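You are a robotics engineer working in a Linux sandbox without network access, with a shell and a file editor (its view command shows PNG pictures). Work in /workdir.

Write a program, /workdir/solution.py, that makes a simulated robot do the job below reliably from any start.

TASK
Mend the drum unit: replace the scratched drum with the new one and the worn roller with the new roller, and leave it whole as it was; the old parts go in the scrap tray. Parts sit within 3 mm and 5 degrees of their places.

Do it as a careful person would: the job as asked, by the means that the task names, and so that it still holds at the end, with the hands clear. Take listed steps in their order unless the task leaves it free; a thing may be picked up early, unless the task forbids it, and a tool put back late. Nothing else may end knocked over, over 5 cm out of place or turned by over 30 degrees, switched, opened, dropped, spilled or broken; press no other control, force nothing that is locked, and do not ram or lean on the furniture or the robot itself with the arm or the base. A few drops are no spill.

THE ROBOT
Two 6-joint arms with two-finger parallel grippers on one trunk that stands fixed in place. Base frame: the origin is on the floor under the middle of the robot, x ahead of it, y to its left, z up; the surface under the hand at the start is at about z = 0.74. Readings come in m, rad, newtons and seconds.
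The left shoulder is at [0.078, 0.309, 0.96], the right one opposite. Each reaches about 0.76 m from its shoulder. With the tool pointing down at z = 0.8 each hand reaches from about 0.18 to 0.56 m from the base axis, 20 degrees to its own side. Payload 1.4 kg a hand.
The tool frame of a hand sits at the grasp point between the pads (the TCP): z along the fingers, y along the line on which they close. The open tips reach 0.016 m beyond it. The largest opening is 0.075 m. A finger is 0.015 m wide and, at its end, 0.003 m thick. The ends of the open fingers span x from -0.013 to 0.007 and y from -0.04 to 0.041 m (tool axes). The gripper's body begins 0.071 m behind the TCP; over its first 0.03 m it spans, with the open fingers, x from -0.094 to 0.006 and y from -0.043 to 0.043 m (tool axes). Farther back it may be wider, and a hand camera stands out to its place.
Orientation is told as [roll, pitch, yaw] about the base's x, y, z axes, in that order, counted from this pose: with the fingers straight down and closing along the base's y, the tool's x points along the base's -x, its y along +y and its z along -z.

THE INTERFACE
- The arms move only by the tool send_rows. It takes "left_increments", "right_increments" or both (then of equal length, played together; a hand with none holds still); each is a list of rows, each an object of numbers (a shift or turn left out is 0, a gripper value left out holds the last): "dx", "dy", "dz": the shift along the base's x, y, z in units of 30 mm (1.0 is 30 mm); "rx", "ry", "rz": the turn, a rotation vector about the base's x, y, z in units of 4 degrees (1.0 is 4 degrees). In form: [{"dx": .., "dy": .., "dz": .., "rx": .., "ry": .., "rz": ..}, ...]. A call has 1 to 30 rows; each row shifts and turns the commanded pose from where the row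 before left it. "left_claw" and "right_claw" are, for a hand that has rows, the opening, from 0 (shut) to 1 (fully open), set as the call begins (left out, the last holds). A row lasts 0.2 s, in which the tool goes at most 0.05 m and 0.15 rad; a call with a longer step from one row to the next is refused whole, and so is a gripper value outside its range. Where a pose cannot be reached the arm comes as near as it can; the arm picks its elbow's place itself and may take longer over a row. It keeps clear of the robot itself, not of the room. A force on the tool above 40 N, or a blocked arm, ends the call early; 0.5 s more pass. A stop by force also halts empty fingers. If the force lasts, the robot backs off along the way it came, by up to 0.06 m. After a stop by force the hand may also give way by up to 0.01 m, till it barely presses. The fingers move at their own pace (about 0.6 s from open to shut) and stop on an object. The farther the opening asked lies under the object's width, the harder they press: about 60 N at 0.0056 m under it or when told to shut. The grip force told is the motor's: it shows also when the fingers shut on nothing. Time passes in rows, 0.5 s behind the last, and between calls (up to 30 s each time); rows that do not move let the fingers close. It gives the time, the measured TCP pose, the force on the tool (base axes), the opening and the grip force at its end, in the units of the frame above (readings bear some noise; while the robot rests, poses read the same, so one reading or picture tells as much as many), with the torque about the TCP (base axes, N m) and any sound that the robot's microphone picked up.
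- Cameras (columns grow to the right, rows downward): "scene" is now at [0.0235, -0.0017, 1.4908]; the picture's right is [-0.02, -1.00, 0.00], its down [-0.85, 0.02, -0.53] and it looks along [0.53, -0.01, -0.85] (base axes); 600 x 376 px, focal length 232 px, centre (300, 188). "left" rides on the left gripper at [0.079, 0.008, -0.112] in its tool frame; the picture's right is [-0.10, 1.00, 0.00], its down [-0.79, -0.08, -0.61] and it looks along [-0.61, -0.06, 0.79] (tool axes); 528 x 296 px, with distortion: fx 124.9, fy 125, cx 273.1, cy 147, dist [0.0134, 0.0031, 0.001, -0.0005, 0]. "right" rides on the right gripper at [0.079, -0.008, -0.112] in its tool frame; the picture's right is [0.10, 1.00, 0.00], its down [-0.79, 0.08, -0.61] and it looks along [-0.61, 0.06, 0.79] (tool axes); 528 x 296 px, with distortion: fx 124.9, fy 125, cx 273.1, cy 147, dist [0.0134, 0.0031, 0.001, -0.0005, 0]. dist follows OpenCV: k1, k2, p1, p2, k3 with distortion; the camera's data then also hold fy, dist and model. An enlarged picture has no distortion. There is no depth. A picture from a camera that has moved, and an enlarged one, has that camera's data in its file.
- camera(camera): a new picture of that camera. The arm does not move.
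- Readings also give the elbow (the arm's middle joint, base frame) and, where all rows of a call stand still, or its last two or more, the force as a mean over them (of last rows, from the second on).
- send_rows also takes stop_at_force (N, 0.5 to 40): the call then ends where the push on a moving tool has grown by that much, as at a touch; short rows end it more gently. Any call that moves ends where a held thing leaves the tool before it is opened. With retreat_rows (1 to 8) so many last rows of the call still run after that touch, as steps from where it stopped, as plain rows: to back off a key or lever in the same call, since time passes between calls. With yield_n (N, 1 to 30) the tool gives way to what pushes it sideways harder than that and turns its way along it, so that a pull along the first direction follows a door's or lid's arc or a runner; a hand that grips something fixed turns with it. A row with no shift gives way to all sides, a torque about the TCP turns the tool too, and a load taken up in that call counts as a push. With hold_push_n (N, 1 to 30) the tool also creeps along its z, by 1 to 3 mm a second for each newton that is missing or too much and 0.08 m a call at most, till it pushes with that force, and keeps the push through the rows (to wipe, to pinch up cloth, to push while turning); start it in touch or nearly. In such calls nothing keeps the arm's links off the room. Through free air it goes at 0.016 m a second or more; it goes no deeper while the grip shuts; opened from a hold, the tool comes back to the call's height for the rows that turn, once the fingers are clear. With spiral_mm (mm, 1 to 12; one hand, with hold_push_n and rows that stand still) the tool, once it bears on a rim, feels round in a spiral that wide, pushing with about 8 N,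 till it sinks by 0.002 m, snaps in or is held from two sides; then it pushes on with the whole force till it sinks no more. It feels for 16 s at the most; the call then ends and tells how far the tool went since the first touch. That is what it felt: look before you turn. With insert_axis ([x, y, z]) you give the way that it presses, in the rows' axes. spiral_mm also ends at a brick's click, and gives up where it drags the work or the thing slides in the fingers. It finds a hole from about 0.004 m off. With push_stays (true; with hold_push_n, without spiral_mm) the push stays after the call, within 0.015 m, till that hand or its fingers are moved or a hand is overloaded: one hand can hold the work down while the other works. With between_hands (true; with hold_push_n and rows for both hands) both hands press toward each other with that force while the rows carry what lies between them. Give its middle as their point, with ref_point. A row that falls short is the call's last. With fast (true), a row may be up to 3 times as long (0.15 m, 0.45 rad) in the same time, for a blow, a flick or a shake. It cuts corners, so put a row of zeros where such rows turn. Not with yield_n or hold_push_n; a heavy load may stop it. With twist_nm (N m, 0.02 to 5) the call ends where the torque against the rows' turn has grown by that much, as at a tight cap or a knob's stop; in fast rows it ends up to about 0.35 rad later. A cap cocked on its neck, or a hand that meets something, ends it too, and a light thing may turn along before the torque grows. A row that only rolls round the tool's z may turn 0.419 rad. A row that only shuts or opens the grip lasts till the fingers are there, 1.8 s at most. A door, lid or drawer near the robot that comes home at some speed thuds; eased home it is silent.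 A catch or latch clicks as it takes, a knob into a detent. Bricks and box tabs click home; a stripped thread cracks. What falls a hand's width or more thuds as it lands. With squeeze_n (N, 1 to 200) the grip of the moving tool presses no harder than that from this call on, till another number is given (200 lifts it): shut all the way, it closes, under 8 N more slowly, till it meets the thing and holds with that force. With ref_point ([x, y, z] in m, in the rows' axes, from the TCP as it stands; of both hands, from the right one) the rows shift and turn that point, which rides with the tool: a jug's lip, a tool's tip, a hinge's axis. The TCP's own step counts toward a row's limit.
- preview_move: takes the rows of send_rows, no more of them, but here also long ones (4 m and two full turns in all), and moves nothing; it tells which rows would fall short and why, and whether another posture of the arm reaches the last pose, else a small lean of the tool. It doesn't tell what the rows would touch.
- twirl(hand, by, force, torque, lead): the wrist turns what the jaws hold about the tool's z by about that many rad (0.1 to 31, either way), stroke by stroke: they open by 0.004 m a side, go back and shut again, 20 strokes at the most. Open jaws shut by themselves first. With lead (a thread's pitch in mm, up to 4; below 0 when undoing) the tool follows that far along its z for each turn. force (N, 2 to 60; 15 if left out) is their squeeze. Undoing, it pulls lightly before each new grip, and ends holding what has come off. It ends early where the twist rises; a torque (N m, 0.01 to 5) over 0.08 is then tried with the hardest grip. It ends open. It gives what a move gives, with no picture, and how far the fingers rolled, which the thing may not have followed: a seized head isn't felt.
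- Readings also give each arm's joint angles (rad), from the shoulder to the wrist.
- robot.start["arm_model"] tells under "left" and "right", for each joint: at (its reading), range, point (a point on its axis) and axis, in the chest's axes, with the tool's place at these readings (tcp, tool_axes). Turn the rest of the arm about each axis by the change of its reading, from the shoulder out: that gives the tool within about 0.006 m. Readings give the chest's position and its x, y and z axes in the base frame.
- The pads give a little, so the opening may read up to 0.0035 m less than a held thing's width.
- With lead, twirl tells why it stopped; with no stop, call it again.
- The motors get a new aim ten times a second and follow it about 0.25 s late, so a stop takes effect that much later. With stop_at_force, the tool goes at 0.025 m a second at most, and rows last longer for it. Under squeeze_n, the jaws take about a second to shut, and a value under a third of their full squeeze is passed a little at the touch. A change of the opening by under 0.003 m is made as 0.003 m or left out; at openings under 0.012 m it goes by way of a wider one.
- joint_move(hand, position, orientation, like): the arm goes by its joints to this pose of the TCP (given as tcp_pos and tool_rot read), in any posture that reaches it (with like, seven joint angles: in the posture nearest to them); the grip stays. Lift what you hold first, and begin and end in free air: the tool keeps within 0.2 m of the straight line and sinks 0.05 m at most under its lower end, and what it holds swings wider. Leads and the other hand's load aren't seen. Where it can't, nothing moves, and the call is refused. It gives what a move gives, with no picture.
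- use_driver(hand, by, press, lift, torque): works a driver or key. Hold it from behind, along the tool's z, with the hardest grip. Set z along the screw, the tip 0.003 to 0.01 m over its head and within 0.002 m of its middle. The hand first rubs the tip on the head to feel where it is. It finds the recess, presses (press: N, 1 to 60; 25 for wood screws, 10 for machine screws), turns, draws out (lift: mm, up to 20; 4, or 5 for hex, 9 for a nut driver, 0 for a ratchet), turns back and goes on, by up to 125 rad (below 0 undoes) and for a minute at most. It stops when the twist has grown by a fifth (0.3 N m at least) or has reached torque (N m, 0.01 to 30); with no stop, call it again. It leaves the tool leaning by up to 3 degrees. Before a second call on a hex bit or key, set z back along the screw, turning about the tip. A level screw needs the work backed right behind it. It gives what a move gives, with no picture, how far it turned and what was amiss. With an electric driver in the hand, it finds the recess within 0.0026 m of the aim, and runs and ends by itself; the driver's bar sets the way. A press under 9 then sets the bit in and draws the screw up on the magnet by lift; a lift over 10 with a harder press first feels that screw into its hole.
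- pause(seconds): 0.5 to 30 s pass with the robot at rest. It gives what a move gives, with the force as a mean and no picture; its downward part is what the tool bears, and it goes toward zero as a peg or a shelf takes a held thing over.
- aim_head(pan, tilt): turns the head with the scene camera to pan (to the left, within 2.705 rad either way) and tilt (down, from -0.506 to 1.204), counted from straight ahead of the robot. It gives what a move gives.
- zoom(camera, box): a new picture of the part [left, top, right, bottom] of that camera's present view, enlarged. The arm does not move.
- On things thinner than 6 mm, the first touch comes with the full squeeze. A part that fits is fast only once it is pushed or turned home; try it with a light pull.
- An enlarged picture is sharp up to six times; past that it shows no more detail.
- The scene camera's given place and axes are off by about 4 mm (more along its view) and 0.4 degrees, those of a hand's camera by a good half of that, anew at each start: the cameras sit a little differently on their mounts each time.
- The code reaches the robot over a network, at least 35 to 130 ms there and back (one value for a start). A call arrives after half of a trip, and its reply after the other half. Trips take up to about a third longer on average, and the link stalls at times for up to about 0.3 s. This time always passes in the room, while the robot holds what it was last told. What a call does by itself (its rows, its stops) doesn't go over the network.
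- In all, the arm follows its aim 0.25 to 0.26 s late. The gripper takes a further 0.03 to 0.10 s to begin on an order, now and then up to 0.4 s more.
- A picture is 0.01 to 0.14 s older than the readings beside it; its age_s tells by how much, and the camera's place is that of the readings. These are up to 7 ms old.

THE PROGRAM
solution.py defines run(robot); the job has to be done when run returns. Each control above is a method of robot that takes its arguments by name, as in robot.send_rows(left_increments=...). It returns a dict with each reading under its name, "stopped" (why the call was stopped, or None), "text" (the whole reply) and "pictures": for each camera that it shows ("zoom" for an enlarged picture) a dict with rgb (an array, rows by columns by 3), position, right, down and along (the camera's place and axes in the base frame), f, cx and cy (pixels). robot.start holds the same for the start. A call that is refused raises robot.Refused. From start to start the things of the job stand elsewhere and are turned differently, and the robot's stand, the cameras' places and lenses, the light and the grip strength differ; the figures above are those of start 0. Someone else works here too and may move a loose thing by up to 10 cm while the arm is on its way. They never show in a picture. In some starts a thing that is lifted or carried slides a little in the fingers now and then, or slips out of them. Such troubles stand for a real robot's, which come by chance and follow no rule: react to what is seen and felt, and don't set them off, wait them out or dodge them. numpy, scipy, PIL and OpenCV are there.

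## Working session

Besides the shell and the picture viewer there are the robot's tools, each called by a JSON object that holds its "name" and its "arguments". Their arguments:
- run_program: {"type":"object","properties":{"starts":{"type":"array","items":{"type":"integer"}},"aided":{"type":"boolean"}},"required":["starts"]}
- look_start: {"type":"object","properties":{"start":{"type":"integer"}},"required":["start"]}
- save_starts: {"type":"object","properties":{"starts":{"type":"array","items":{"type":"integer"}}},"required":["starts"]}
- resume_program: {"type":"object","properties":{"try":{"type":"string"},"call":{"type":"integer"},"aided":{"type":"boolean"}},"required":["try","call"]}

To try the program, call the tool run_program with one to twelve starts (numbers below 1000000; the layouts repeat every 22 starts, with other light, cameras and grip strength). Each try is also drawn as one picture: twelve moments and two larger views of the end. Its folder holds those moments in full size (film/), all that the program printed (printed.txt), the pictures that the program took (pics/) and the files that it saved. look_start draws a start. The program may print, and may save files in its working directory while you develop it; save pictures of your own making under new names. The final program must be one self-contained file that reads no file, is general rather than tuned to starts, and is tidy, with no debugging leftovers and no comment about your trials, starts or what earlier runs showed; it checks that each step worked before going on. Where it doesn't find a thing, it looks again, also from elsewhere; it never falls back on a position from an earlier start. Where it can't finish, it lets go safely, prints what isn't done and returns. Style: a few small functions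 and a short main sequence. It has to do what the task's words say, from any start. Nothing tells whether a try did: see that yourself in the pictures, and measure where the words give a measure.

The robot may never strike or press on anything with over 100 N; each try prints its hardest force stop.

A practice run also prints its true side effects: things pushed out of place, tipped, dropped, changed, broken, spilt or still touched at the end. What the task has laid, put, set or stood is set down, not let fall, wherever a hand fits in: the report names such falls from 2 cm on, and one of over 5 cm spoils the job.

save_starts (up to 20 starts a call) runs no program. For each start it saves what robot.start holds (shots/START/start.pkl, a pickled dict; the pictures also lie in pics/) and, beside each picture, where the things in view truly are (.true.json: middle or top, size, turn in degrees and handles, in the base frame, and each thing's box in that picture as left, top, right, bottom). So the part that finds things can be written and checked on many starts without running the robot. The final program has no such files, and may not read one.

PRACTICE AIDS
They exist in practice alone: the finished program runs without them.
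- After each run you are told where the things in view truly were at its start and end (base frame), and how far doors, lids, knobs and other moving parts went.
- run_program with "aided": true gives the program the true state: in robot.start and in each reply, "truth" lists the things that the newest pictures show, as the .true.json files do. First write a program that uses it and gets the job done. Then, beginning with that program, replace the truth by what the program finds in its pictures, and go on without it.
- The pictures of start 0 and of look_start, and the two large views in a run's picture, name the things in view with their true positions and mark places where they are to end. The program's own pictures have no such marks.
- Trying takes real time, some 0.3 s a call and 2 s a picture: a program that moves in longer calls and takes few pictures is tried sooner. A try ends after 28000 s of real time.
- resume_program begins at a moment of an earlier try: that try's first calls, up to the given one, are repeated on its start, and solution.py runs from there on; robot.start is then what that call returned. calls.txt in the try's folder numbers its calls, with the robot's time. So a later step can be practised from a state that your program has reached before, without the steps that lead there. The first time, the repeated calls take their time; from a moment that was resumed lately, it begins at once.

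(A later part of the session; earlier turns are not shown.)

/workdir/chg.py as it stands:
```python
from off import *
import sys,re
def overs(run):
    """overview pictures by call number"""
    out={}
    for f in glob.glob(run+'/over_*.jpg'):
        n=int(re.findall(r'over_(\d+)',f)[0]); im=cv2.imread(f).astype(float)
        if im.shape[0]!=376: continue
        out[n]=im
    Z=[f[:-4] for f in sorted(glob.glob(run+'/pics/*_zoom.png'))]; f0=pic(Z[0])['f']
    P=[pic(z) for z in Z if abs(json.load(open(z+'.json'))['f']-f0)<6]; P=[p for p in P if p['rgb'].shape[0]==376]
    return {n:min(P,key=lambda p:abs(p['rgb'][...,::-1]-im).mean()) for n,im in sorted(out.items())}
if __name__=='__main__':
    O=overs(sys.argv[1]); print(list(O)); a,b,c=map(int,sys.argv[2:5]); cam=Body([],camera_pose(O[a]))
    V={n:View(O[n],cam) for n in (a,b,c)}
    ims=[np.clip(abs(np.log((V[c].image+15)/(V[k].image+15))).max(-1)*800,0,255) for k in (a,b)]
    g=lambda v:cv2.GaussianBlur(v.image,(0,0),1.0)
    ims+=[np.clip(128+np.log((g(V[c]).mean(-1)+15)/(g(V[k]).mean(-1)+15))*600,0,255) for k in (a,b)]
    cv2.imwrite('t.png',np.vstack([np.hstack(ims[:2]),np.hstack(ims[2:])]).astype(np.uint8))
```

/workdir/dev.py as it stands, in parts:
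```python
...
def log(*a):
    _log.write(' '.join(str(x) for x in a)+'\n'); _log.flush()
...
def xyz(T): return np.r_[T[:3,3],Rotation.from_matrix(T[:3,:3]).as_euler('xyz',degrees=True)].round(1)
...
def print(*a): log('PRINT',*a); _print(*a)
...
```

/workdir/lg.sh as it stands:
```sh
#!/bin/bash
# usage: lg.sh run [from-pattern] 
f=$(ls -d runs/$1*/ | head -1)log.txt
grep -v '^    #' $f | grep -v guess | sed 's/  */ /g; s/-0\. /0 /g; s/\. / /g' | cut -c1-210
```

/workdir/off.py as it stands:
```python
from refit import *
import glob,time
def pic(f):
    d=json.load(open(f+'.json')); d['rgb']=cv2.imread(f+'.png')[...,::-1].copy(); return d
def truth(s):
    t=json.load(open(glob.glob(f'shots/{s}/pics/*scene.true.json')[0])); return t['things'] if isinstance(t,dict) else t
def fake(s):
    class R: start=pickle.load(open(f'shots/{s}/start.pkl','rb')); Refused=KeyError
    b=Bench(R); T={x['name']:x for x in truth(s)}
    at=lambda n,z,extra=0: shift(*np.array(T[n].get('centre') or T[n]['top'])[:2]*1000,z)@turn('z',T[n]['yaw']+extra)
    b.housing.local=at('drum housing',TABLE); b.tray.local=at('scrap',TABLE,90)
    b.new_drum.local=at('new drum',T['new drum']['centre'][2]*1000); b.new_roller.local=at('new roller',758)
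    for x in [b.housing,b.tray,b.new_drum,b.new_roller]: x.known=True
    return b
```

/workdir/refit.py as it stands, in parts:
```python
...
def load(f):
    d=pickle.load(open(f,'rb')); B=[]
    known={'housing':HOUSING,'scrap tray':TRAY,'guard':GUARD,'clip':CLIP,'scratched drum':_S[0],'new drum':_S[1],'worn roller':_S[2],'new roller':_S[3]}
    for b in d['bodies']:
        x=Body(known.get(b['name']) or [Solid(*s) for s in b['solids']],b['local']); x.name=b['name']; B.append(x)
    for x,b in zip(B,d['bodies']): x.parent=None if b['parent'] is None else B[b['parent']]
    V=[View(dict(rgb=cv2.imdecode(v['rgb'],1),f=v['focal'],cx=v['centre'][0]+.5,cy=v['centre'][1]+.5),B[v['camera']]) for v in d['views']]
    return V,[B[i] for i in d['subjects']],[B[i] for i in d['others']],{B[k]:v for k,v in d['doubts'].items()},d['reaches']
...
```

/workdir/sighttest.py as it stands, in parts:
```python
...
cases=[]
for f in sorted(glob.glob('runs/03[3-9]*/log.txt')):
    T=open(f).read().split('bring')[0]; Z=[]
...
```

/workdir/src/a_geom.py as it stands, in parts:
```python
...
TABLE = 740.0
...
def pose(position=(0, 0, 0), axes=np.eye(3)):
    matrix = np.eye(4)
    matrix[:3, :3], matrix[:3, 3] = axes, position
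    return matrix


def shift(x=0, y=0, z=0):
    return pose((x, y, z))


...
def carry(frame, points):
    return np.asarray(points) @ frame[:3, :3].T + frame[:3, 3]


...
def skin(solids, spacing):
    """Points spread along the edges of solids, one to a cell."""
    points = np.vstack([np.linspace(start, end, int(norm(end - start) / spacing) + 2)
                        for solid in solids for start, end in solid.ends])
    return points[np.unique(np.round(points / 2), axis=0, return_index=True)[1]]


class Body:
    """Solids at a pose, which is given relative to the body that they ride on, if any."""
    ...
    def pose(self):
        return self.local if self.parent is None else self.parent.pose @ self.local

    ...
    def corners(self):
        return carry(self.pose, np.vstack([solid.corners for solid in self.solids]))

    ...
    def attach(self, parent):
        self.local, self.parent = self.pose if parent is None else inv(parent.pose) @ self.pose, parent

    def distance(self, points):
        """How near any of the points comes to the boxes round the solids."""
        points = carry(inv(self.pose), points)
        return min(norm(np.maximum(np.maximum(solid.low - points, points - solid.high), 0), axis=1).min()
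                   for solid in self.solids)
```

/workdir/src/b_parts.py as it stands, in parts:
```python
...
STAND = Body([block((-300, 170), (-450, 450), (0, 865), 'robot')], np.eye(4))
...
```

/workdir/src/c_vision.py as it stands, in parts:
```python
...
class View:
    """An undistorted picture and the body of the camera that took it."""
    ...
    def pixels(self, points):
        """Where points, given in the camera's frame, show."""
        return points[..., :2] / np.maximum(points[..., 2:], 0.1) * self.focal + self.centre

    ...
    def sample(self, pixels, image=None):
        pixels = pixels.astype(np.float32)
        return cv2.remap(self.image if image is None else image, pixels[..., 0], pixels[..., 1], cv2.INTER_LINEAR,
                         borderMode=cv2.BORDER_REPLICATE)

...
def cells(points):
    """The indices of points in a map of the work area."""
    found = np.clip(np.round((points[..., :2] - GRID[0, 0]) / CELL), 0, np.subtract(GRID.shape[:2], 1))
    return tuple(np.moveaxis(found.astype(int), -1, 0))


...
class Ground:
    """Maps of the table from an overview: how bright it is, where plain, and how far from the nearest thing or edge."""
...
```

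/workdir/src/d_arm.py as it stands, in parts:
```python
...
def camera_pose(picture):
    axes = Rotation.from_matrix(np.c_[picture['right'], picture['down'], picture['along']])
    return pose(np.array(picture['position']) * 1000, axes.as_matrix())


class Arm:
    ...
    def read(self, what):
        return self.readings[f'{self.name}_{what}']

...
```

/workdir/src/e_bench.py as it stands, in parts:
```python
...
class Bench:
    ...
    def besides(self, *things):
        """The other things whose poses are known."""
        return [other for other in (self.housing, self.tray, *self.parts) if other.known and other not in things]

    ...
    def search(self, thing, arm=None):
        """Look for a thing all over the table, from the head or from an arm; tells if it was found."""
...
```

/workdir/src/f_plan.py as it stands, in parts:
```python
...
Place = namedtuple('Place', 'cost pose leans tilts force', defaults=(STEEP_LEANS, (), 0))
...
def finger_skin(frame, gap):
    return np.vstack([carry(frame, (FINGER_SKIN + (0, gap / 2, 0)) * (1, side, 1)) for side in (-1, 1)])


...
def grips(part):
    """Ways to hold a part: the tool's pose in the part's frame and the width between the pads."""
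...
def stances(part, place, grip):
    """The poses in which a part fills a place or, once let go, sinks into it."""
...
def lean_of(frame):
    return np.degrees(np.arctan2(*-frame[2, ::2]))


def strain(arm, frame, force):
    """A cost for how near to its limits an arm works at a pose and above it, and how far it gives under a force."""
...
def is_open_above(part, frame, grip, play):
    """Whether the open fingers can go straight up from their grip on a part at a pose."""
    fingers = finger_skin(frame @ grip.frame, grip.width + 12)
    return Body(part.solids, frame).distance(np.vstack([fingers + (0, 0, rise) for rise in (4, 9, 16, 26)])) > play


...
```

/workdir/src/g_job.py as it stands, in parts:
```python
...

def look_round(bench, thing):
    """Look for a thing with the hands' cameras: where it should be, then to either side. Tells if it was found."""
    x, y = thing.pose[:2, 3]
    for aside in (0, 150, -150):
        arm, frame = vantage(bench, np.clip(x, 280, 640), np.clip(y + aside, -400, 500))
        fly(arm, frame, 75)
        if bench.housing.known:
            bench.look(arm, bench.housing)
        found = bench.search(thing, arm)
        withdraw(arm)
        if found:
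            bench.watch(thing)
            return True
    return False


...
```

View /workdir/t.png

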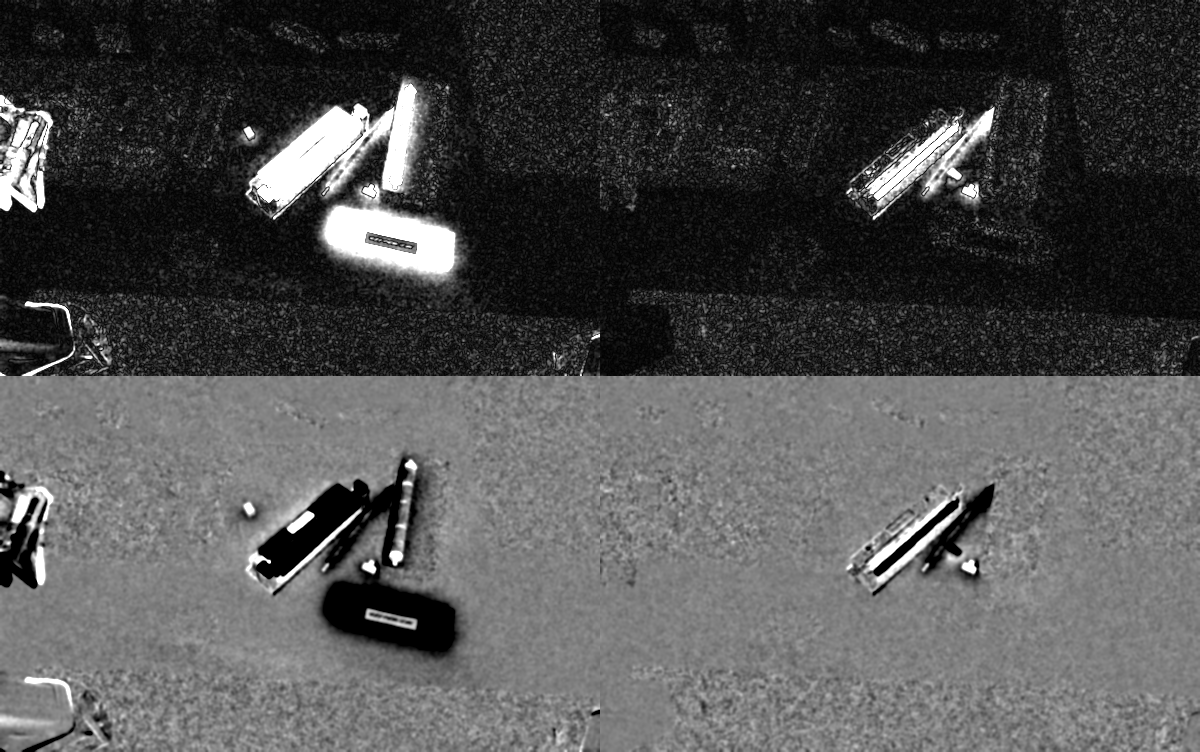

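```bash
cd /workdir && cat > chg2.py <<'E'
from chg import *
b=fake(0); T={p.name:p for p in b.parts}; rows=[]
for run in sorted(glob.glob('runs/04[023]_*')):
    L=open(run+'/log.txt').read()
    if 'look_round' not in L: continue
    O=overs(run); n0=int(re.search(r'bring guard #(\d+)',L)[1]); first=max(n for n in O if n<=n0); cam=Body([],camera_pose(O[first]))
    m=re.search(r'cam\[([^]]*)\]',L); d=[float(x) for x in m[1].split()]; cam.local=cam.local@pose(d[:3],Rotation.from_euler('xyz',d[3:],degrees=True).as_matrix())
    V0=View(O[first],cam); ch=None
    for line in L[L.index('bring guard'):].split('\n'):
        if m:=re.match(r'\s+search (.*) None #(\d+)',line):
            V=View(O[int(m[2])],cam); ch=abs(cv2.GaussianBlur(np.log((V.image+15)/(V0.image+15)),(0,0),1.0)).max(-1)
        elif line.startswith(('bring','take','PRINT')): ch=None
        elif ch is not None and (m:=re.match(r'\s+(s\d+) (.*?) \[[^]]*\] ev (-?\d+) m ([\d.]+) (askew)? \[([^]]*)\] h (\S+) err (.*) \d+s',line)) and m[2] in T:
            v=[float(x) for x in m[6].split()]; P=pose(v[:3],Rotation.from_euler('xyz',v[3:],degrees=True).as_matrix())
            px=V.pixels(carry(inv(cam.pose)@P,T[m[2]].skin)); c=V.sample(px[None],ch)[0]
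            e=None if m[8]=='None' else np.array([float(x) for x in m[8].strip('[] ').split()])
            if float(m[4])>0.5: print(run[5:],m[1],m[2],'ev',m[3],'m',m[4],'TRUE ' if e is not None and norm(e[:2])<14 else 'false',m[5] or '',np.round(v[:3]),'share %.2f %.2f'%((c>0.05).mean(),(c>0.08).mean()))
E
python3 chg2.py 2>&1 | sort -k1,1 -s | awk '{print}' | cut -c1-130 > ha.txt; grep TRUE ha.txt | awk '{print $(NF-1),$NF,$0}' | sort -n | head -12; echo; grep false ha.txt | head -60
```

```text
0.54 0.38 043_start47 s009 new drum ev 123 m 0.92 TRUE   [524. 184. 767.] share 0.54 0.38
0.55 0.39 042_start38 s013 clip ev 27 m 0.80 TRUE   [317. 442. 758.] share 0.55 0.39
0.55 0.39 043_start47 s010 new drum ev 126 m 0.85 TRUE   [524. 182. 766.] share 0.55 0.39
0.58 0.40 042_start38 s012 clip ev 29 m 0.84 TRUE   [318. 442. 758.] share 0.58 0.40
0.59 0.31 043_start52 s015 new roller ev 106 m 0.66 TRUE   [608. 139. 751.] share 0.59 0.31
0.60 0.36 043_start52 s014 new roller ev 94 m 0.76 TRUE   [603. 138. 761.] share 0.60 0.36
0.61 0.35 043_start51 s032 new roller ev 102 m 0.69 TRUE   [584. 169. 746.] share 0.61 0.35
0.61 0.35 043_start52 s017 new roller ev 110 m 0.85 TRUE   [603. 138. 762.] share 0.61 0.35
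0.62 0.35 043_start51 s031 new roller ev 96 m 0.64 TRUE   [584. 169. 746.] share 0.62 0.35
0.62 0.40 043_start51 s030 new roller ev 99 m 0.89 TRUE   [579. 169. 761.] share 0.62 0.40
0.62 0.41 043_start51 s036 new roller ev 86 m 0.73 TRUE  askew [582. 169. 751.] share 0.62 0.41
0.62 0.49 043_start55 s018 clip ev 36 m 0.85 TRUE   [334. 220. 747.] share 0.62 0.49

040_start14 s010 clip ev 24 m 0.79 false askew [ 270. -229.  818.] share 0.65 0.55
040_start18 s014 worn roller ev 83 m 0.67 false  [379.  15. 758.] share 0.94 0.89
040_start18 s020 worn roller ev 78 m 0.67 false  [378.  15. 759.] share 0.94 0.89
040_start18 s028 worn roller ev 68 m 0.57 false  [381.  30. 758.] share 0.89 0.87
042_start36 s019 guard ev 16 m 0.53 false  [ 492. -107.  755.] share 0.97 0.87
043_start45 s021 scratched drum ev 118 m 0.89 false askew [512. 112. 779.] share 0.96 0.92
043_start45 s023 scratched drum ev 31 m 0.54 false  [515.  92. 752.] share 0.98 0.93
043_start45 s033 scratched drum ev 115 m 0.93 false askew [512. 112. 779.] share 0.94 0.91
043_start45 s035 scratched drum ev 35 m 0.55 false  [520.  97. 752.] share 0.97 0.90
043_start48 s010 clip ev 9 m 0.56 false askew [542. -55. 818.] share 1.00 0.99
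043_start50 s010 clip ev 16 m 0.67 false askew [375. -84. 811.] share 0.86 0.77
043_start51 s010 worn roller ev 109 m 0.67 false  [462. -41. 760.] share 1.00 0.99
043_start51 s011 worn roller ev 104 m 0.59 false  [463. -41. 760.] share 1.00 0.99
043_start51 s015 worn roller ev 102 m 0.58 false  [464. -41. 758.] share 1.00 0.99
043_start51 s024 worn roller ev 41 m 0.54 false  [463. -36. 760.] share 0.98 0.98
043_start51 s026 worn roller ev 11 m 0.53 false  [484.  71. 746.] share 0.73 0.65
043_start51 s037 new roller ev 82 m 0.80 false askew [586. 170. 758.] share 0.54 0.35
043_start52 s027 clip ev 5 m 0.75 false askew [410.  24. 793.] share 0.81 0.79
043_start52 s028 clip ev 14 m 0.75 false askew [421.  16. 806.] share 1.00 1.00
043_start52 s029 clip ev 15 m 0.55 false askew [486. -46. 818.] share 1.00 1.00
043_start52 s030 clip ev 7 m 0.64 false askew [ 524. -145.  781.] share 1.00 1.00
043_start53 s035 worn roller ev 52 m 0.55 false  [468. -64. 757.] share 0.97 0.93
043_start53 s044 worn roller ev 59 m 0.53 false askew [437. -72. 802.] share 0.92 0.86
043_start53 s049 worn roller ev 33 m 0.63 false  [477. -68. 746.] share 0.94 0.86
043_start54 s024 worn roller ev 25 m 0.65 false askew [502.  35. 762.] share 1.00 1.00
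043_start54 s032 worn roller ev 40 m 0.64 false askew [ 496. -103.  774.] share 0.73 0.64
043_start54 s033 worn roller ev 58 m 0.56 false askew [498. 505. 774.] share 0.23 0.02
043_start54 s036 worn roller ev 41 m 0.55 false  [508. 485. 758.] share 0.06 0.00
043_start54 s039 worn roller ev 46 m 0.64 false  [508. 490. 757.] share 0.08 0.00
043_start54 s041 worn roller ev 39 m 0.59 false askew [508. 490. 759.] share 0.08 0.01
043_start54 s043 worn roller ev 31 m 0.64 false askew [586. 306. 750.] share 0.01 0.00
043_start54 s044 worn roller ev 42 m 0.61 false askew [509. 485. 752.] share 0.04 0.00
043_start54 s048 worn roller ev 29 m 0.53 false  [554. 337. 757.] share 0.31 0.18
043_start54 s057 worn roller ev 45 m 0.54 false  [530. 524. 746.] share 0.16 0.02
043_start54 s061 worn roller ev 30 m 0.57 false askew [555. 337. 762.] share 0.39 0.23
043_start54 s063 worn roller ev 29 m 0.52 false askew [537. 350. 762.] share 0.18 0.08
043_start54 s064 worn roller ev 33 m 0.71 false askew [498.  38. 767.] share 1.00 1.00
043_start54 s068 worn roller ev 43 m 0.67 false askew [ 496. -103.  774.] share 0.76 0.63
043_start54 s070 worn roller ev 60 m 0.66 false askew [489. 488. 798.] share 0.16 0.03
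043_start54 s071 worn roller ev 54 m 0.73 false askew [489. -58. 786.] share 0.99 0.97
```

```bash
cd /workdir && ./lg.sh 043_start51 | grep -A32 'DROP worn' | grep -v '^ f' | cut -c1-150; ./lg.sh 043_start53 | grep -A120 'DROP worn' | grep -v '^ f' | awk '!/^ s[0-9]/ || /m 0\.[5-9]/' | cut -c1-150|head -40; python3 - <<'E'
import cv2,numpy as np
F=['043_start51/s010','043_start53/s044','043_start45/s021','043_start54/s058']
I=[cv2.resize(cv2.imread(f'runs/{f}.jpg'),(600,376)) for f in F]
cv2.imwrite('t.png',np.vstack([np.hstack(I[:2]),np.hstack(I[2:])]))
E
```

```text
DROP worn roller [437.5 -61.4 842.5 0.3 1 79.4]
PRINT worn roller: the worn roller slipped out
 search worn roller None #316 [[563, -230, 0], [400, -33, 108], [388, 6, 114], [467, -61, 81], [409, -99, 90], [439, -6, 99], [424, -41, 126], [417, -
 truth [('worn roller', [0.446, -0.061, 0.783], -112.0, 47)]
 s035 worn roller [454 -66 75.] ev 52 m 0.55 [467.8 -63.9 757.1 0 0 79.5] h 11 err [ 21.8 -2.9 -25.9 11.5] 2s
 s039 worn roller [467 -61 81.] ev 92 m 0.67 askew [450.8 -56.7 785.9 0 12.5 71.5] h 15 err [4.8 4.3 2.9 3.5] 16s
 s044 worn roller [446 -96 81.] ev 59 m 0.53 askew [437.3 -72.4 802.5 0 5 76.3] h 47 err [ -8.7 -11.4 19.5 8.3] 26s
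 s048 worn roller [454 -66 75.] ev 98 m 0.74 askew [457.7 -60.3 774.7 0 14.1 70.5] h 0 err [11.7 0.7 -8.3 2.5] 15s
look_round worn roller #343
 search worn roller right #348 [[457, -60, 70], [431, -212, 87], [441, -117, 78], [434, -159, 81], [452, -69, 72]]
 truth [('worn roller', [0.446, -0.061, 0.783], -112.0, 47)]
 s049 worn roller [457 -60 70.] ev 33 m 0.63 [477.4 -68.5 746 0 0 81.3] h 0 err [ 31.4 -7.5 -37 13.3] 32s
 s054 worn roller [457 -60 70.] ev 102 m 0.79 askew [453.9 -63 779.3 0 15.6 69.5] h 1 err [ 7.9 -2 -3.7 1.5] 9s
stopovers worn roller #359
take left worn roller #359
 grip [-38.6 0 12 0 -10 0 ] 12
set_down left worn roller #379
release left #389
stopovers worn roller #398
stopovers worn roller #398
stopovers worn roller #398
stopovers worn roller #398
PRINT worn roller: no way to move the worn roller is found
stopovers worn roller #403
take left worn roller #403
PRINT worn roller: the worn roller is lost from sight
take right worn roller #416
 grip [-38.6 0 12 0 -10 0 ] 12
set_down right worn roller scrap tray #427
release right #441
bring new roller #449
take left new roller #453
 grip [-38.6 0 12 0 -10 0 ] 12
line_up left new roller #472
 misfit [0 1.5 2.5] [ 0 1.4 2.3 -0.4 -0.1 0.1]
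```

View /workdir/t.png

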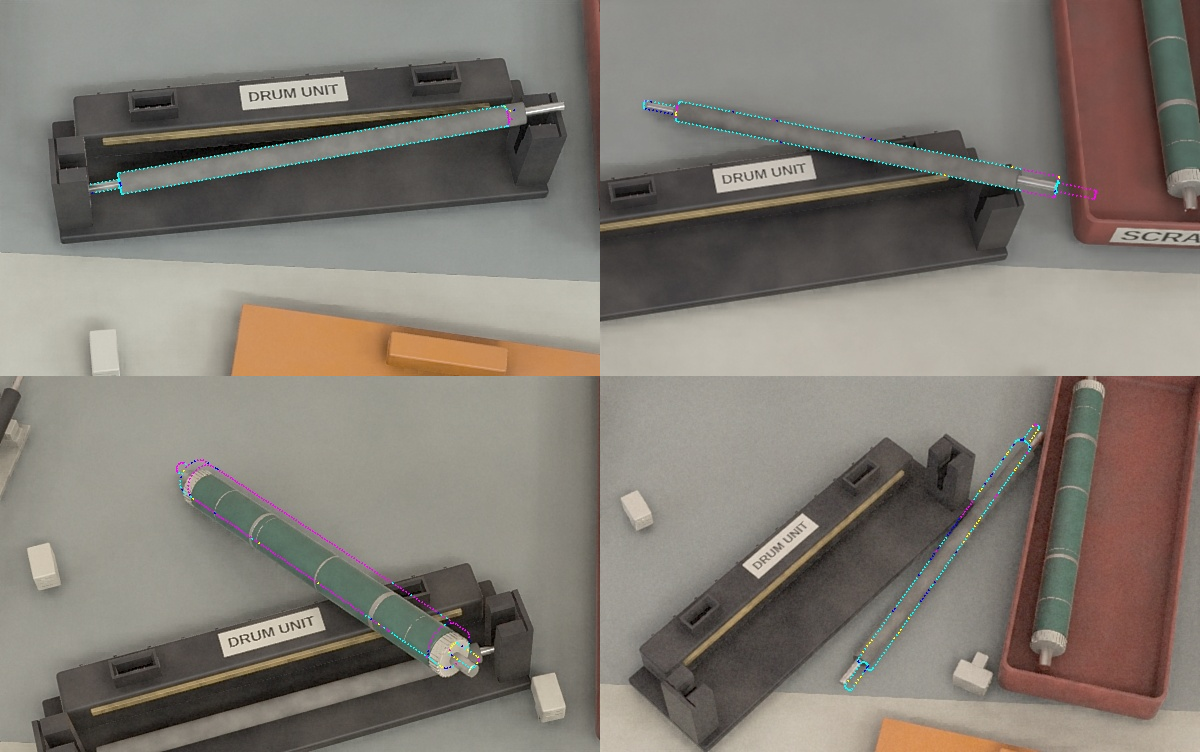

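```bash
cd /workdir && ./lg.sh 043_start48 | grep -A200 'DROP clip' | awk '!/^ s[0-9]/ || /m 0\.[5-9]/' | cut -c1-170|head -36;  ./lg.sh 043_start55 | grep -A200 'DROP guard' | awk '!/^ s[0-9]/ || /m 0\.[5-9]/' | cut -c1-170|head -30; python3 - <<'E'
import cv2,numpy as np,glob,re
last=lambda r:max(glob.glob(f'runs/{r}/over_*.jpg'),key=lambda f:int(re.findall(r'over_(\d+)',f)[0]))
I=[cv2.resize(cv2.imread(f),(600,376)) for f in [last('043_start48'),last('043_start55'),'runs/043_start53/over_398.jpg',sorted(glob.glob('runs/043_start48/s*.jpg'))[-1]]]
cv2.imwrite('t.png',np.vstack([np.hstack(I[:2]),np.hstack(I[2:])]))
E
```

```text
DROP clip [ 469.9 -105.6 866.1 0 -0.2 -53.6]
PRINT clip: the clip slipped out
 f083 #152 v1 H83 c83 od93 wr23 | H[-0.2 -0.5 0 0 0 -0.3] | at [494.9 51.4 740 -53.7] H-true[3.1 1.5 0 -0.7]
 f084 #153 v1 H83 c83 od91 wr23 | H[0 0 0 0 0 0] | at [494.9 51.4 740 -53.7] H-true[3.1 1.5 0 -0.7]
 f085 #154 v1 c9 | c[-0.1 -0.1 -0.1 0 0 0] | at [555.2 -63 807 -53.7] c-true[33.2 24 49.9 18.3]
 search clip None #155 [[370, -150, -54], [600, -68, 169], [366, 547, 56], [521, -85, 56], [579, 2, 141], [477, 134, 141], [577, 1, 113], [498, 111, 113], [600, -68, 169]
 truth [('bearing clip', [0.401, 0.141, 0.802], -53.0, 0), ('bearing clip', [0.522, -0.087, 0.752], 18.0, 180)]
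 s010 clip [600 -68 169.] ev 9 m 0.56 askew [541.5 -54.7 817.8 55.4 -0.6 97.5] h 64 err [ 15.3 31.8 63 -10.5] 105s
 s012 clip [521 -85 56.] ev 33 m 0.90 [ 523.9 -85.5 747.4 -180 0 -161.9] h 0 err [1.9 1.5 0.5 0.1] 123s
 f2606 #160 v1 c89 | c[0.6 0.4 0 0 0 0.3] | at [523.2 -85.3 747.4 -162.2] c-true[1.2 1.7 0.5 -0.2]
look_round clip #160
 f2607 #164 v1 H82 c84 od91 wr23 | H[-0.1 0 0 0 0 0] | at [494.9 51.4 740 -53.7] H-true[3.1 1.5 0 -0.7]
 f2608 #164 v2 H87 c77 od95 wr70 | hand[0.4 -0.8 0.2 0.1 -0.2 -0.1] H[0 0 0 0 0 0] | at [494.9 51.4 740 -53.7] H-true[3.1 1.5 0 -0.7]
 search clip right #165 [[523, -85, -162], [563, -40, 113], [771, -237, 0], [500, 381, 28], [509, 103, 0]]
 truth [('bearing clip', [0.401, 0.141, 0.802], -53.0, 0), ('bearing clip', [0.522, -0.087, 0.752], 18.0, 180)]
 s013 clip [ 523 -85 -162.] ev 39 m 0.81 [ 523.4 -85.4 747.4 -180 0 17.4] h 0 err [ 1.4 1.6 0.5 -0.6] 118s
 f3239 #167 v1 c88 | c[0 0.1 2.6 0 0 -0.6] | at [523.4 -85.5 744.8 18] c-true[1.4 1.5 -2.1 0]
 f3240 #170 v1 c90 | c[1.5 0.7 0 0 0 -0.1] | at [525 -85.7 744.8 18.1] c-true[3 1.3 -2.1 0.1]
stopovers clip #171
stopovers clip #171
stopovers clip #171
stopovers clip #171
PRINT clip: no way to move the clip is found
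 f3241 #172 v1 H82 c83 od91 wr23 | H[0.1 0 0 0 0 0] | at [494.9 51.4 740 -53.7] H-true[3.1 1.5 0 -0.7]
 f3242 #173 v1 H81 c83 od91 wr34 | H[0 0 0 0 0 0] | at [494.9 51.4 740 -53.7] H-true[3.1 1.5 0 -0.7]
 f3243 #174 v1 c90 | c[0 0 0 0 0 0.4] | at [525 -85.6 744.8 17.7] c-true[3 1.4 -2.1 -0.3]
 s014 clip [523 -85 18.] ev 31 m 0.87 [523.5 -85.4 747.4 180 0 18.1] h 0 err [1.5 1.6 0.5 0.1] 4s
stopovers clip #176
stopovers clip #176
stopovers clip #176
stopovers clip #176
PRINT clip: no way to move the clip is found
 f3334 #177 v1 H81 c83 od91 wr34 | H[0 0 0 0 0 0] | at [494.9 51.4 740 -53.7] H-true[3.1 1.5 0 -0.7]
 f3335 #178 v1 H82 c83 od91 wr23 | H[0 0 0 0 0 0] | at [494.9 51.4 740 -53.7] H-true[3.1 1.5 0 -0.7]
 f3336 #179 v1 c90 | c[0 0 0 0 0 0.1] | at [525 -85.6 744.8 17.7] c-true[3 1.4 -2.1 -0.3]
 s015 clip [523 -85 18.] ev 31 m 0.87 [523.5 -85.4 747.4 180 0 18.1] h 0 err [1.5 1.6 0.5 0.1] 6s
DROP guard [ 486 91.9 880.7 -0.5 -0.3 -140.9]
PRINT guard: the guard slipped out
 f7142 #846 v1 H95 c87 c82 nd91 nr0 | H[0 0 0 0 0 0] | at [391.2 130.4 740 -140.7] H-true[0.3 -1.8 0 0.3]
 f7143 #847 v1 H94 c82 c82 nd91 nr0 | H[0 0 0 0 0 0] | at [391.2 130.4 740 -140.7] H-true[0.3 -1.8 0 0.3]
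 f7144 #848 v1 G1 | G[0 0 0 0.2 -0.1 0.8] | at [398.5 121.4 809 -140] G-true[-153.8 103.6 38.6 10]
 search guard None #849 [[397, 125, -141], [540, 22, 30], [603, -87, 0], [607, 30, 168], [482, -60, 78]]
 truth [('drum guard', [0.542, 0.03, 0.757], -150.0, 160)]
 s024 guard [540 22 30.] ev 111 m 0.95 [ 537 46.4 748.6 161.6 0 -149.2] h 0 err [ 5 -0.2 -0.8 0.8] 5s
 f7165 #852 v1 G95 | G[2.7 1.2 0.4 0 0 -0.1] | at [534 46.1 748.6 -149.1] G-true[2 -0.5 -0.8 0.9]
look_round guard #852
 f7166 #856 v1 H93 c0 c82 nd80 nr0 | H[0.1 0 0 0 0 0] | at [391.1 130.3 740 -140.7] H-true[0.3 -1.9 0 0.3]
 f7167 #856 v2 H89 c84 c82 nd89 nr0 | hand[0.7 1.1 -0.9 -0.1 0.5 0.7] H[0 0 0 0 0 0] | at [391.1 130.3 740 -140.7] H-true[0.3 -1.9 0 0.3]
 search guard left #857 [[538, 40, -149], [543, 24, 30], [629, -81, 0], [534, -48, 144], [608, 32, 165]]
 truth [('drum guard', [0.542, 0.03, 0.757], -150.0, 160)]
 s025 guard [ 538 40 -149.] ev 108 m 0.94 [ 533.7 44.5 748.6 161.6 0 -148.8] h 0 err [ 1.7 -2 -0.8 1.2] 25s
 f7178 #859 v1 G91 | G[0.2 0.1 0.4 0 0 0.1] | at [533.4 44.7 748.3 -148.8] G-true[1.4 -1.9 -1.1 1.2]
 f7179 #862 v1 G95 | G[-1.5 0.7 0.2 0 -0.1 0.3] | at [534.2 46.1 748.3 -149.1] G-true[2.2 -0.5 -1.1 0.9]
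stopovers guard #863
stopovers guard #863
stopovers guard #863
take left guard #863
 f7180 #866 v1 G74 | G[2.8 -0.8 -0.4 -1.1 0.7 0.4] hand[0.8 0.2 0.8 -0.1 -0.3 0.1] | at [532.3 43.9 748.4 -149.3] G-true[0.3 -2.8 -1.4 0.7]
 f7181 #869 v1 G59 | G[0 0.4 0.1 0 -0.1 0] hand[0.2 0 0.3 0 0 0] | at [532.1 44.3 748.4 -149.3] G-true[0.2 -2.5 -1.3 0.7]
 f7182 #869 v1 G67 | G[-0.1 0.3 0.1 -0.1 -0.4 1] hand[0.2 0 0.3 0 0 0] | at [532.2 44.2 748.4 -149.3] G-true[0.3 -2.5 -1.3 0.7]
 f7183 #869 v1 G59 | G[0 0.4 0.1 0 -0.4 0.9] hand[0.2 0 0.3 0 0 0] | at [532.1 44.3 748.4 -149.3] G-true[0.2 -2.5 -1.3 0.7]
 grip [ 80 23.2 -39.5 -180 60 -90 ] 19
stopovers guard #879
PRINT guard: no way to move the guard is found
 f7184 #882 v1 H94 c87 c82 nd91 nr0 | H[-0.1 0 0 0 0 0] | at [391.2 130.4 740 -140.7] H-true[0.4 -1.8 0 0.3]
 f7185 #883 v1 H95 c87 c82 nd91 nr0 | H[0 0 0 0 0 0] | at [391.2 130.4 740 -140.7] H-true[0.3 -1.8 0 0.3]
```

View /workdir/t.png

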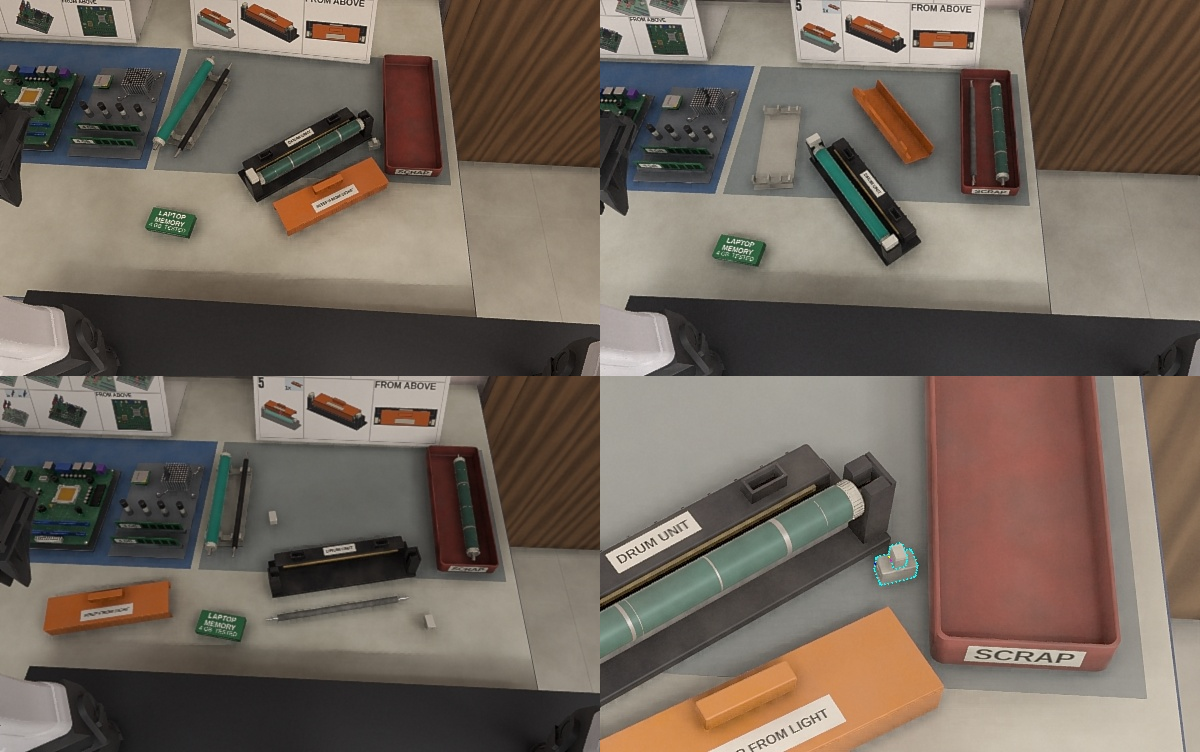

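```bash
cd /workdir && cat > rec.py <<'E'
from chg import *
import warnings; warnings.simplefilter('ignore')
def E(v): return pose(v[:3],Rotation.from_euler('xyz',v[3:],degrees=True).as_matrix())
def rebuild(run,fit_no,over):
    """the bench as it was at a logged fit"""
    s=int(run.split('start')[1]); b=fake(s%22); V,S,O,D,_=load(f'{run}/f{fit_no:03}.pkl'); P=overs(run); L=open(run+'/log.txt').read()
    n0=int(re.search(r'bring guard #(\d+)',L)[1]); first=max(n for n in P if n<=n0); b.scene=Body([],V[0].camera.pose)
    for t in (b.housing,b.tray,*b.parts): t.known=False
    for x in S+O:
        t=next((t for t in (b.housing,b.tray,*b.parts) if t.name==x.name and not t.known),None)
        if t: t.known=True; t.parent=None; t.local=x.pose; t.was=x
    for t in b.parts:
        if t.known and t.was.parent is not None and t.was.parent.name=='housing': t.attach(b.housing)
    b.grounds=[Ground(View(P[n],b.scene),b.tray.corners[:,1].min()) for n in (over,first)]
    for a in b.arms: a.hand.local=a.home
    b.overviews=P
    return b
def why(b,part,places=None):
    out=Counter()
    for arm in b.arms:
        for grip in grips(part):
            for place in places or [Place(0,part.pose)]:
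              for st in stances(part,place,grip):
                F=st.pose@grip.frame; l=lean_of(F)
                if not(place.leans[0]<l<place.leans[1] and abs(F[2,1])<0.7): continue
                if strain(arm,F,0)==np.inf: out[arm.name,'reach']+=1; continue
                f,p=finger_skin(F,grip.width+12),arm.skin(F); low=p[p[:,2]<TABLE+35]; r=[]
                if not (low[:,2]>TABLE+15).all(): r.append('palm low')
                if len(low) and not b.grounds[0].plain[cells(low)].all(): r.append('not plain')
                if f[:,2].min()<TABLE-1.2: r.append('finger low')
                if STAND.distance(p)<=5: r.append('stand')
                r+=['f:'+o.name for o in b.besides(part) if o.distance(f)<=0.8]+['p:'+o.name for o in b.besides(part) if o.distance(p)<=8]
                if not is_open_above(part,st.pose,grip,0.8): r.append('above')
                out[arm.name,grip.width,*r]+=1
    return dict(out)
if __name__=='__main__':
    b=rebuild('runs/043_start48',3243,171); c=next(c for c in b.clips if c.parent is None); print(xyz(c.pose)); print(why(b,c)); c.local=shift(-1.5,0,2.6)@c.local; print(why(b,c))
    b=rebuild('runs/043_start55',7179,863); print(why(b,b.guard))
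E
python3 rec.py; ./lg.sh 043_start53 | grep -B12 -A22 'no way' | cut -c1-170; ./lg.sh 043_start55 | tail -32 | cut -c1-150
```

```text
[ 525.   -85.7  744.8 -180.    -0.    18.1]
{('left', 'reach'): 82, ('left', 24.2, 'palm low', 'f:scrap tray'): 1, ('left', 14.2, 'f:housing', 'f:scratched drum', 'f:worn roller', 'p:scratched drum'): 1, ('left', 14.2, 'f:housing', 'f:scratched drum', 'f:worn roller', 'p:housing', 'p:scratched drum', 'p:worn roller'): 1, ('left', 14.2, 'not plain', 'f:housing', 'f:scratched drum', 'f:worn roller', 'p:housing', 'p:scratched drum', 'p:worn roller'): 1, ('left', 14.2, 'palm low', 'not plain', 'f:housing', 'f:scratched drum', 'f:worn roller', 'p:housing', 'p:scratched drum', 'p:worn roller'): 2, ('right', 'reach'): 61, ('right', 24.2, 'f:housing', 'f:scrap tray', 'f:scratched drum'): 3, ('right', 24.2, 'f:scrap tray', 'f:scratched drum'): 1, ('right', 24.2, 'f:scrap tray'): 4, ('right', 24.2, 'palm low', 'f:scrap tray'): 2, ('right', 14.2, 'f:housing', 'f:scratched drum'): 1, ('right', 14.2, 'f:scrap tray', 'f:scratched drum'): 1, ('right', 14.2, 'f:housing', 'f:scrap tray', 'f:scratched drum'): 1, ('right', 14.2, 'f:housing', 'f:scrap tray'): 9, ('right', 14.2, 'not plain', 'f:housing', 'f:scrap tray', 'p:scrap tray'): 1, ('right', 14.2, 'not plain', 'f:scrap tray', 'p:scrap tray'): 2, ('right', 14.2, 'f:scrap tray'): 2}
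{('left', 'reach'): 82, ('left', 24.2, 'palm low', 'f:scrap tray'): 1, ('left', 14.2, 'f:scratched drum', 'p:scratched drum'): 1, ('left', 14.2, 'f:scratched drum', 'f:worn roller', 'p:housing', 'p:scratched drum', 'p:worn roller'): 1, ('left', 14.2, 'not plain', 'f:housing', 'f:scratched drum', 'f:worn roller', 'p:housing', 'p:scratched drum', 'p:worn roller'): 1, ('left', 14.2, 'palm low', 'not plain', 'f:housing', 'f:scratched drum', 'f:worn roller', 'p:housing', 'p:scratched drum', 'p:worn roller'): 2, ('right', 'reach'): 59, ('right', 24.2, 'f:housing', 'f:scrap tray', 'f:scratched drum'): 2, ('right', 24.2, 'f:scrap tray', 'f:scratched drum'): 1, ('right', 24.2, 'f:scrap tray'): 5, ('right', 24.2, 'palm low', 'f:scrap tray'): 2, ('right', 14.2, 'f:scratched drum'): 2, ('right', 14.2, 'f:scrap tray', 'f:scratched drum'): 1, ('right', 14.2, 'f:housing', 'f:scrap tray'): 9, ('right', 14.2, 'not plain', 'f:scrap tray', 'p:scrap tray'): 2, ('right', 14.2, 'palm low', 'not plain', 'f:scrap tray', 'p:scrap tray'): 2, ('right', 14.2, 'f:scrap tray', 'p:scrap tray'): 1, ('right', 14.2, 'f:scrap tray'): 2}
{('left', 'reach'): 123, ('left', 19): 12, ('left', 19, 'p:clip'): 1, ('left', 19, 'p:housing', 'p:clip'): 1, ('left', 19, 'p:housing', 'p:clip', 'p:new drum'): 1, ('left', 19, 'not plain', 'p:housing', 'p:clip', 'p:new drum'): 1, ('left', 19, 'p:new drum'): 1, ('left', 19, 'p:new drum', 'p:new roller'): 1, ('left', 19, 'not plain', 'p:new drum', 'p:new roller'): 1, ('right', 'reach'): 112, ('right', 19): 30}
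 grip [-38.6 0 12 0 -10 0 ] 12
set_down left worn roller #379
 f882 #383 v1 wr83 | wr[0.4 -0.5 0.4 0 1 -0.2] | at [319.5 -20.8 792.2 -77.5] wr-true[2.5 0.2 2.2 0.5]
release left #389
 f883 #394 v1 H97 | H[0.1 -0.5 0 0 0 -0.1] | at [407.3 -22.8 740 -77.7] H-true[5.5 1.3 0 0.3]
 f884 #395 v1 H96 | H[0 0.1 0 0 0 0] | at [407.3 -22.7 740 -77.7] H-true[5.5 1.3 0 0.3]
 f885 #396 v1 tray88 | tray[0 0 0 0 0 0] | at [562.5 -261.9 740 0.1]
 f886 #397 v1 wr83 | wr[-0.5 4.3 -2.4 0 0.1 0] | at [324.9 -18.4 743.6 -77.6] wr-true[5.9 0.6 -2.4 0.4]
stopovers worn roller #398
stopovers worn roller #398
stopovers worn roller #398
stopovers worn roller #398
PRINT worn roller: no way to move the worn roller is found
 f887 #399 v1 H96 | H[0 0 0 0 0 0] | at [407.3 -22.7 740 -77.7] H-true[5.5 1.3 0 0.3]
 f888 #400 v1 H96 | H[0 0 0 0 0 0] | at [407.3 -22.7 740 -77.7] H-true[5.5 1.3 0 0.3]
 f889 #401 v1 tray88 | tray[0 0 0 0 0 0] | at [562.5 -261.9 740 0.1]
 f890 #402 v1 wr69 | wr[-0.2 0.2 1.1 0 0 -0.5] | at [325.1 -18.2 744.7 -78.1] wr-true[6.1 0.8 -1.3 -0.1]
 f891 #402 v1 wr84 | wr[0 -0.1 0.2 0 0 0] | at [324.9 -18.4 743.8 -77.6] wr-true[5.9 0.6 -2.2 0.4]
stopovers worn roller #403
take left worn roller #403
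 f892 #406 v1 wr48 | wr[0.4 -1.5 0.3 0 0 -0.8] hand[0 0.1 0 0 0 0] | at [323.5 -19.1 744.1 -78.4] wr-true[4.5 -0.1 -1.9 -0.4]
 f893 #406 v1 wr37 | wr[-0.4 0.5 5.5 0 0 0.1] hand[0.1 0 0.8 0 0 0] | at [314.4 -20.4 749.3 -82.4] wr-true[-4.6 -1.4 3.3 -4.4]
 f894 #406 v1 wr40 | wr[-0.3 2.1 5.1 0 0.1 1] hand[0.1 -0.1 0.7 0 -0.1 0] | at [315.9 -20.3 748.9 -81.6] wr-true[-3.1 -1.3 2.9 -3.6]
 f895 #409 v2 wr45 | wr[0.3 -1.4 1.4 0 0 -0.2] hand[0.1 0.1 0.2 0 0 0] | at [322.2 -19.7 745.6 -78.5] wr-true[3.2 -0.7 -0.4 -0.5]
 f896 #409 v2 wr34 | wr[-0.1 0 0.4 0 0 0.2] hand[0 0 0 0 0 0] | at [312.5 -21.3 744.5 -83.2] wr-true[-6.5 -2.3 -1.5 -5.2]
 f897 #409 v2 wr33 | wr[-0.1 1.5 0.2 0 0 1.1] hand[0 -0.1 0 0 0 0] | at [314 -21.1 744.4 -82.3] wr-true[-5 -2.1 -1.6 -4.3]
PRINT worn roller: the worn roller is lost from sight
 f898 #412 v1 H97 | H[0 0 0 0 0 0] | at [407.3 -22.8 740 -77.7] H-true[5.6 1.3 0 0.3]
 f899 #413 v1 H96 | H[0 0 0 0 0 0] | at [407.3 -22.7 740 -77.7] H-true[5.5 1.3 0 0.3]
 f900 #414 v1 tray88 | tray[0 0 0 0 0 0] | at [562.5 -261.9 740 0.1]
 f901 #415 v1 wr68 | wr[-0.5 1.7 0.1 0 0 0.4] | at [325.1 -18.3 744.3 -77.9] wr-true[6.1 0.7 -1.7 0.1]
 f902 #415 v1 wr81 | wr[-0.6 0.3 1.2 0 0 0.5] | at [323.6 -18.5 745.4 -77.9] wr-true[4.6 0.5 -0.6 0.1]
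take right worn roller #416
 f903 #419 v1 wr63 | wr[-0.1 0 0.5 0 -0.1 0.5] hand[0 0 0.1 0 0.1 0] | at [323.6 -18.6 745.9 102.6] wr-true[4.6 0.4 -0.1 0.6]
 f904 #419 v1 wr76 | wr[-0.5 -1.5 3 0 0.1 -0.8] hand[0 0.1 0.4 0 -0.1 0] | at [322.5 -19.2 748.4 103.3] wr-true[3.5 -0.2 2.4 1.3]
 f7182 #869 v1 G67 | G[-0.1 0.3 0.1 -0.1 -0.4 1] hand[0.2 0 0.3 0 0 0] | at [532.2 44.2 748.4 -149.3] G-true[0.3 -2.5 -1.3 0.7]
 f7183 #869 v1 G59 | G[0 0.4 0.1 0 -0.4 0.9] hand[0.2 0 0.3 0 0 0] | at [532.1 44.3 748.4 -149.3] G-true[0.2 -2.5 -1.3 0.7]
 grip [ 80 23.2 -39.5 -180 60 -90 ] 19
stopovers guard #879
PRINT guard: no way to move the guard is found
 f7184 #882 v1 H94 c87 c82 nd91 nr0 | H[-0.1 0 0 0 0 0] | at [391.2 130.4 740 -140.7] H-true[0.4 -1.8 0 0.3]
 f7185 #883 v1 H95 c87 c82 nd91 nr0 | H[0 0 0 0 0 0] | at [391.2 130.4 740 -140.7] H-true[0.3 -1.8 0 0.3]
stopovers guard #884
stopovers guard #884
stopovers guard #884
set_down left guard #884
 f7186 #887 v1 G56 | G[0.3 -1.2 0 -0.3 -0.1 -0.2] | at [547.2 102.6 796.1 -140.7] G-true[0.5 -4.4 -1.4 0.3]
release left #896
 f7187 #901 v1 H94 c87 c82 nd91 nr0 | H[0 0 0 0 0 0] | at [391.2 130.4 740 -140.7] H-true[0.3 -1.8 0 0.3]
 f7188 #902 v1 H94 c87 c82 nd91 nr0 | H[0 0 0 0 0 0] | at [391.2 130.4 740 -140.7] H-true[0.3 -1.8 0 0.3]
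 f7189 #903 v1 G96 | G[-3.9 -0.2 -0.1 0 -0.8 2.5] | at [555.7 105.1 748.6 -143.4] G-true[1.3 -0.5 -0.8 0.6]
 s026 guard [ 560 99 -143.] ev 113 m 0.94 [ 558.2 105.6 748.6 161.6 0 -143.4] h 0 err [ 3.8 0.1 -0.8 0.6] 3s
stopovers guard #905
stopovers guard #905
stopovers guard #905
stopovers guard #905
PRINT guard: no way to move the guard is found
 f7200 #906 v1 H94 c85 c82 nd91 nr0 | H[0 0 0 0 0 0] | at [391.2 130.4 740 -140.7] H-true[0.3 -1.8 0 0.3]
 f7201 #907 v1 H94 c87 c82 nd91 nr0 | H[0 0 0 0 0 0] | at [391.2 130.4 740 -140.7] H-true[0.3 -1.8 0 0.3]
 f7202 #908 v1 G95 | G[0 -0.1 0 0 0 0] | at [555.8 105 748.6 -143.4] G-true[1.3 -0.5 -0.8 0.6]
 s027 guard [ 560 99 -143.] ev 113 m 0.94 [ 558.2 105.6 748.6 161.6 0 -143.4] h 0 err [ 3.8 0.1 -0.8 0.6] 3s
stopovers guard #910
stopovers guard #910
stopovers guard #910
stopovers guard #910
PRINT guard: no way to move the guard is found
PRINT Not done: the guard is not fitted.
```

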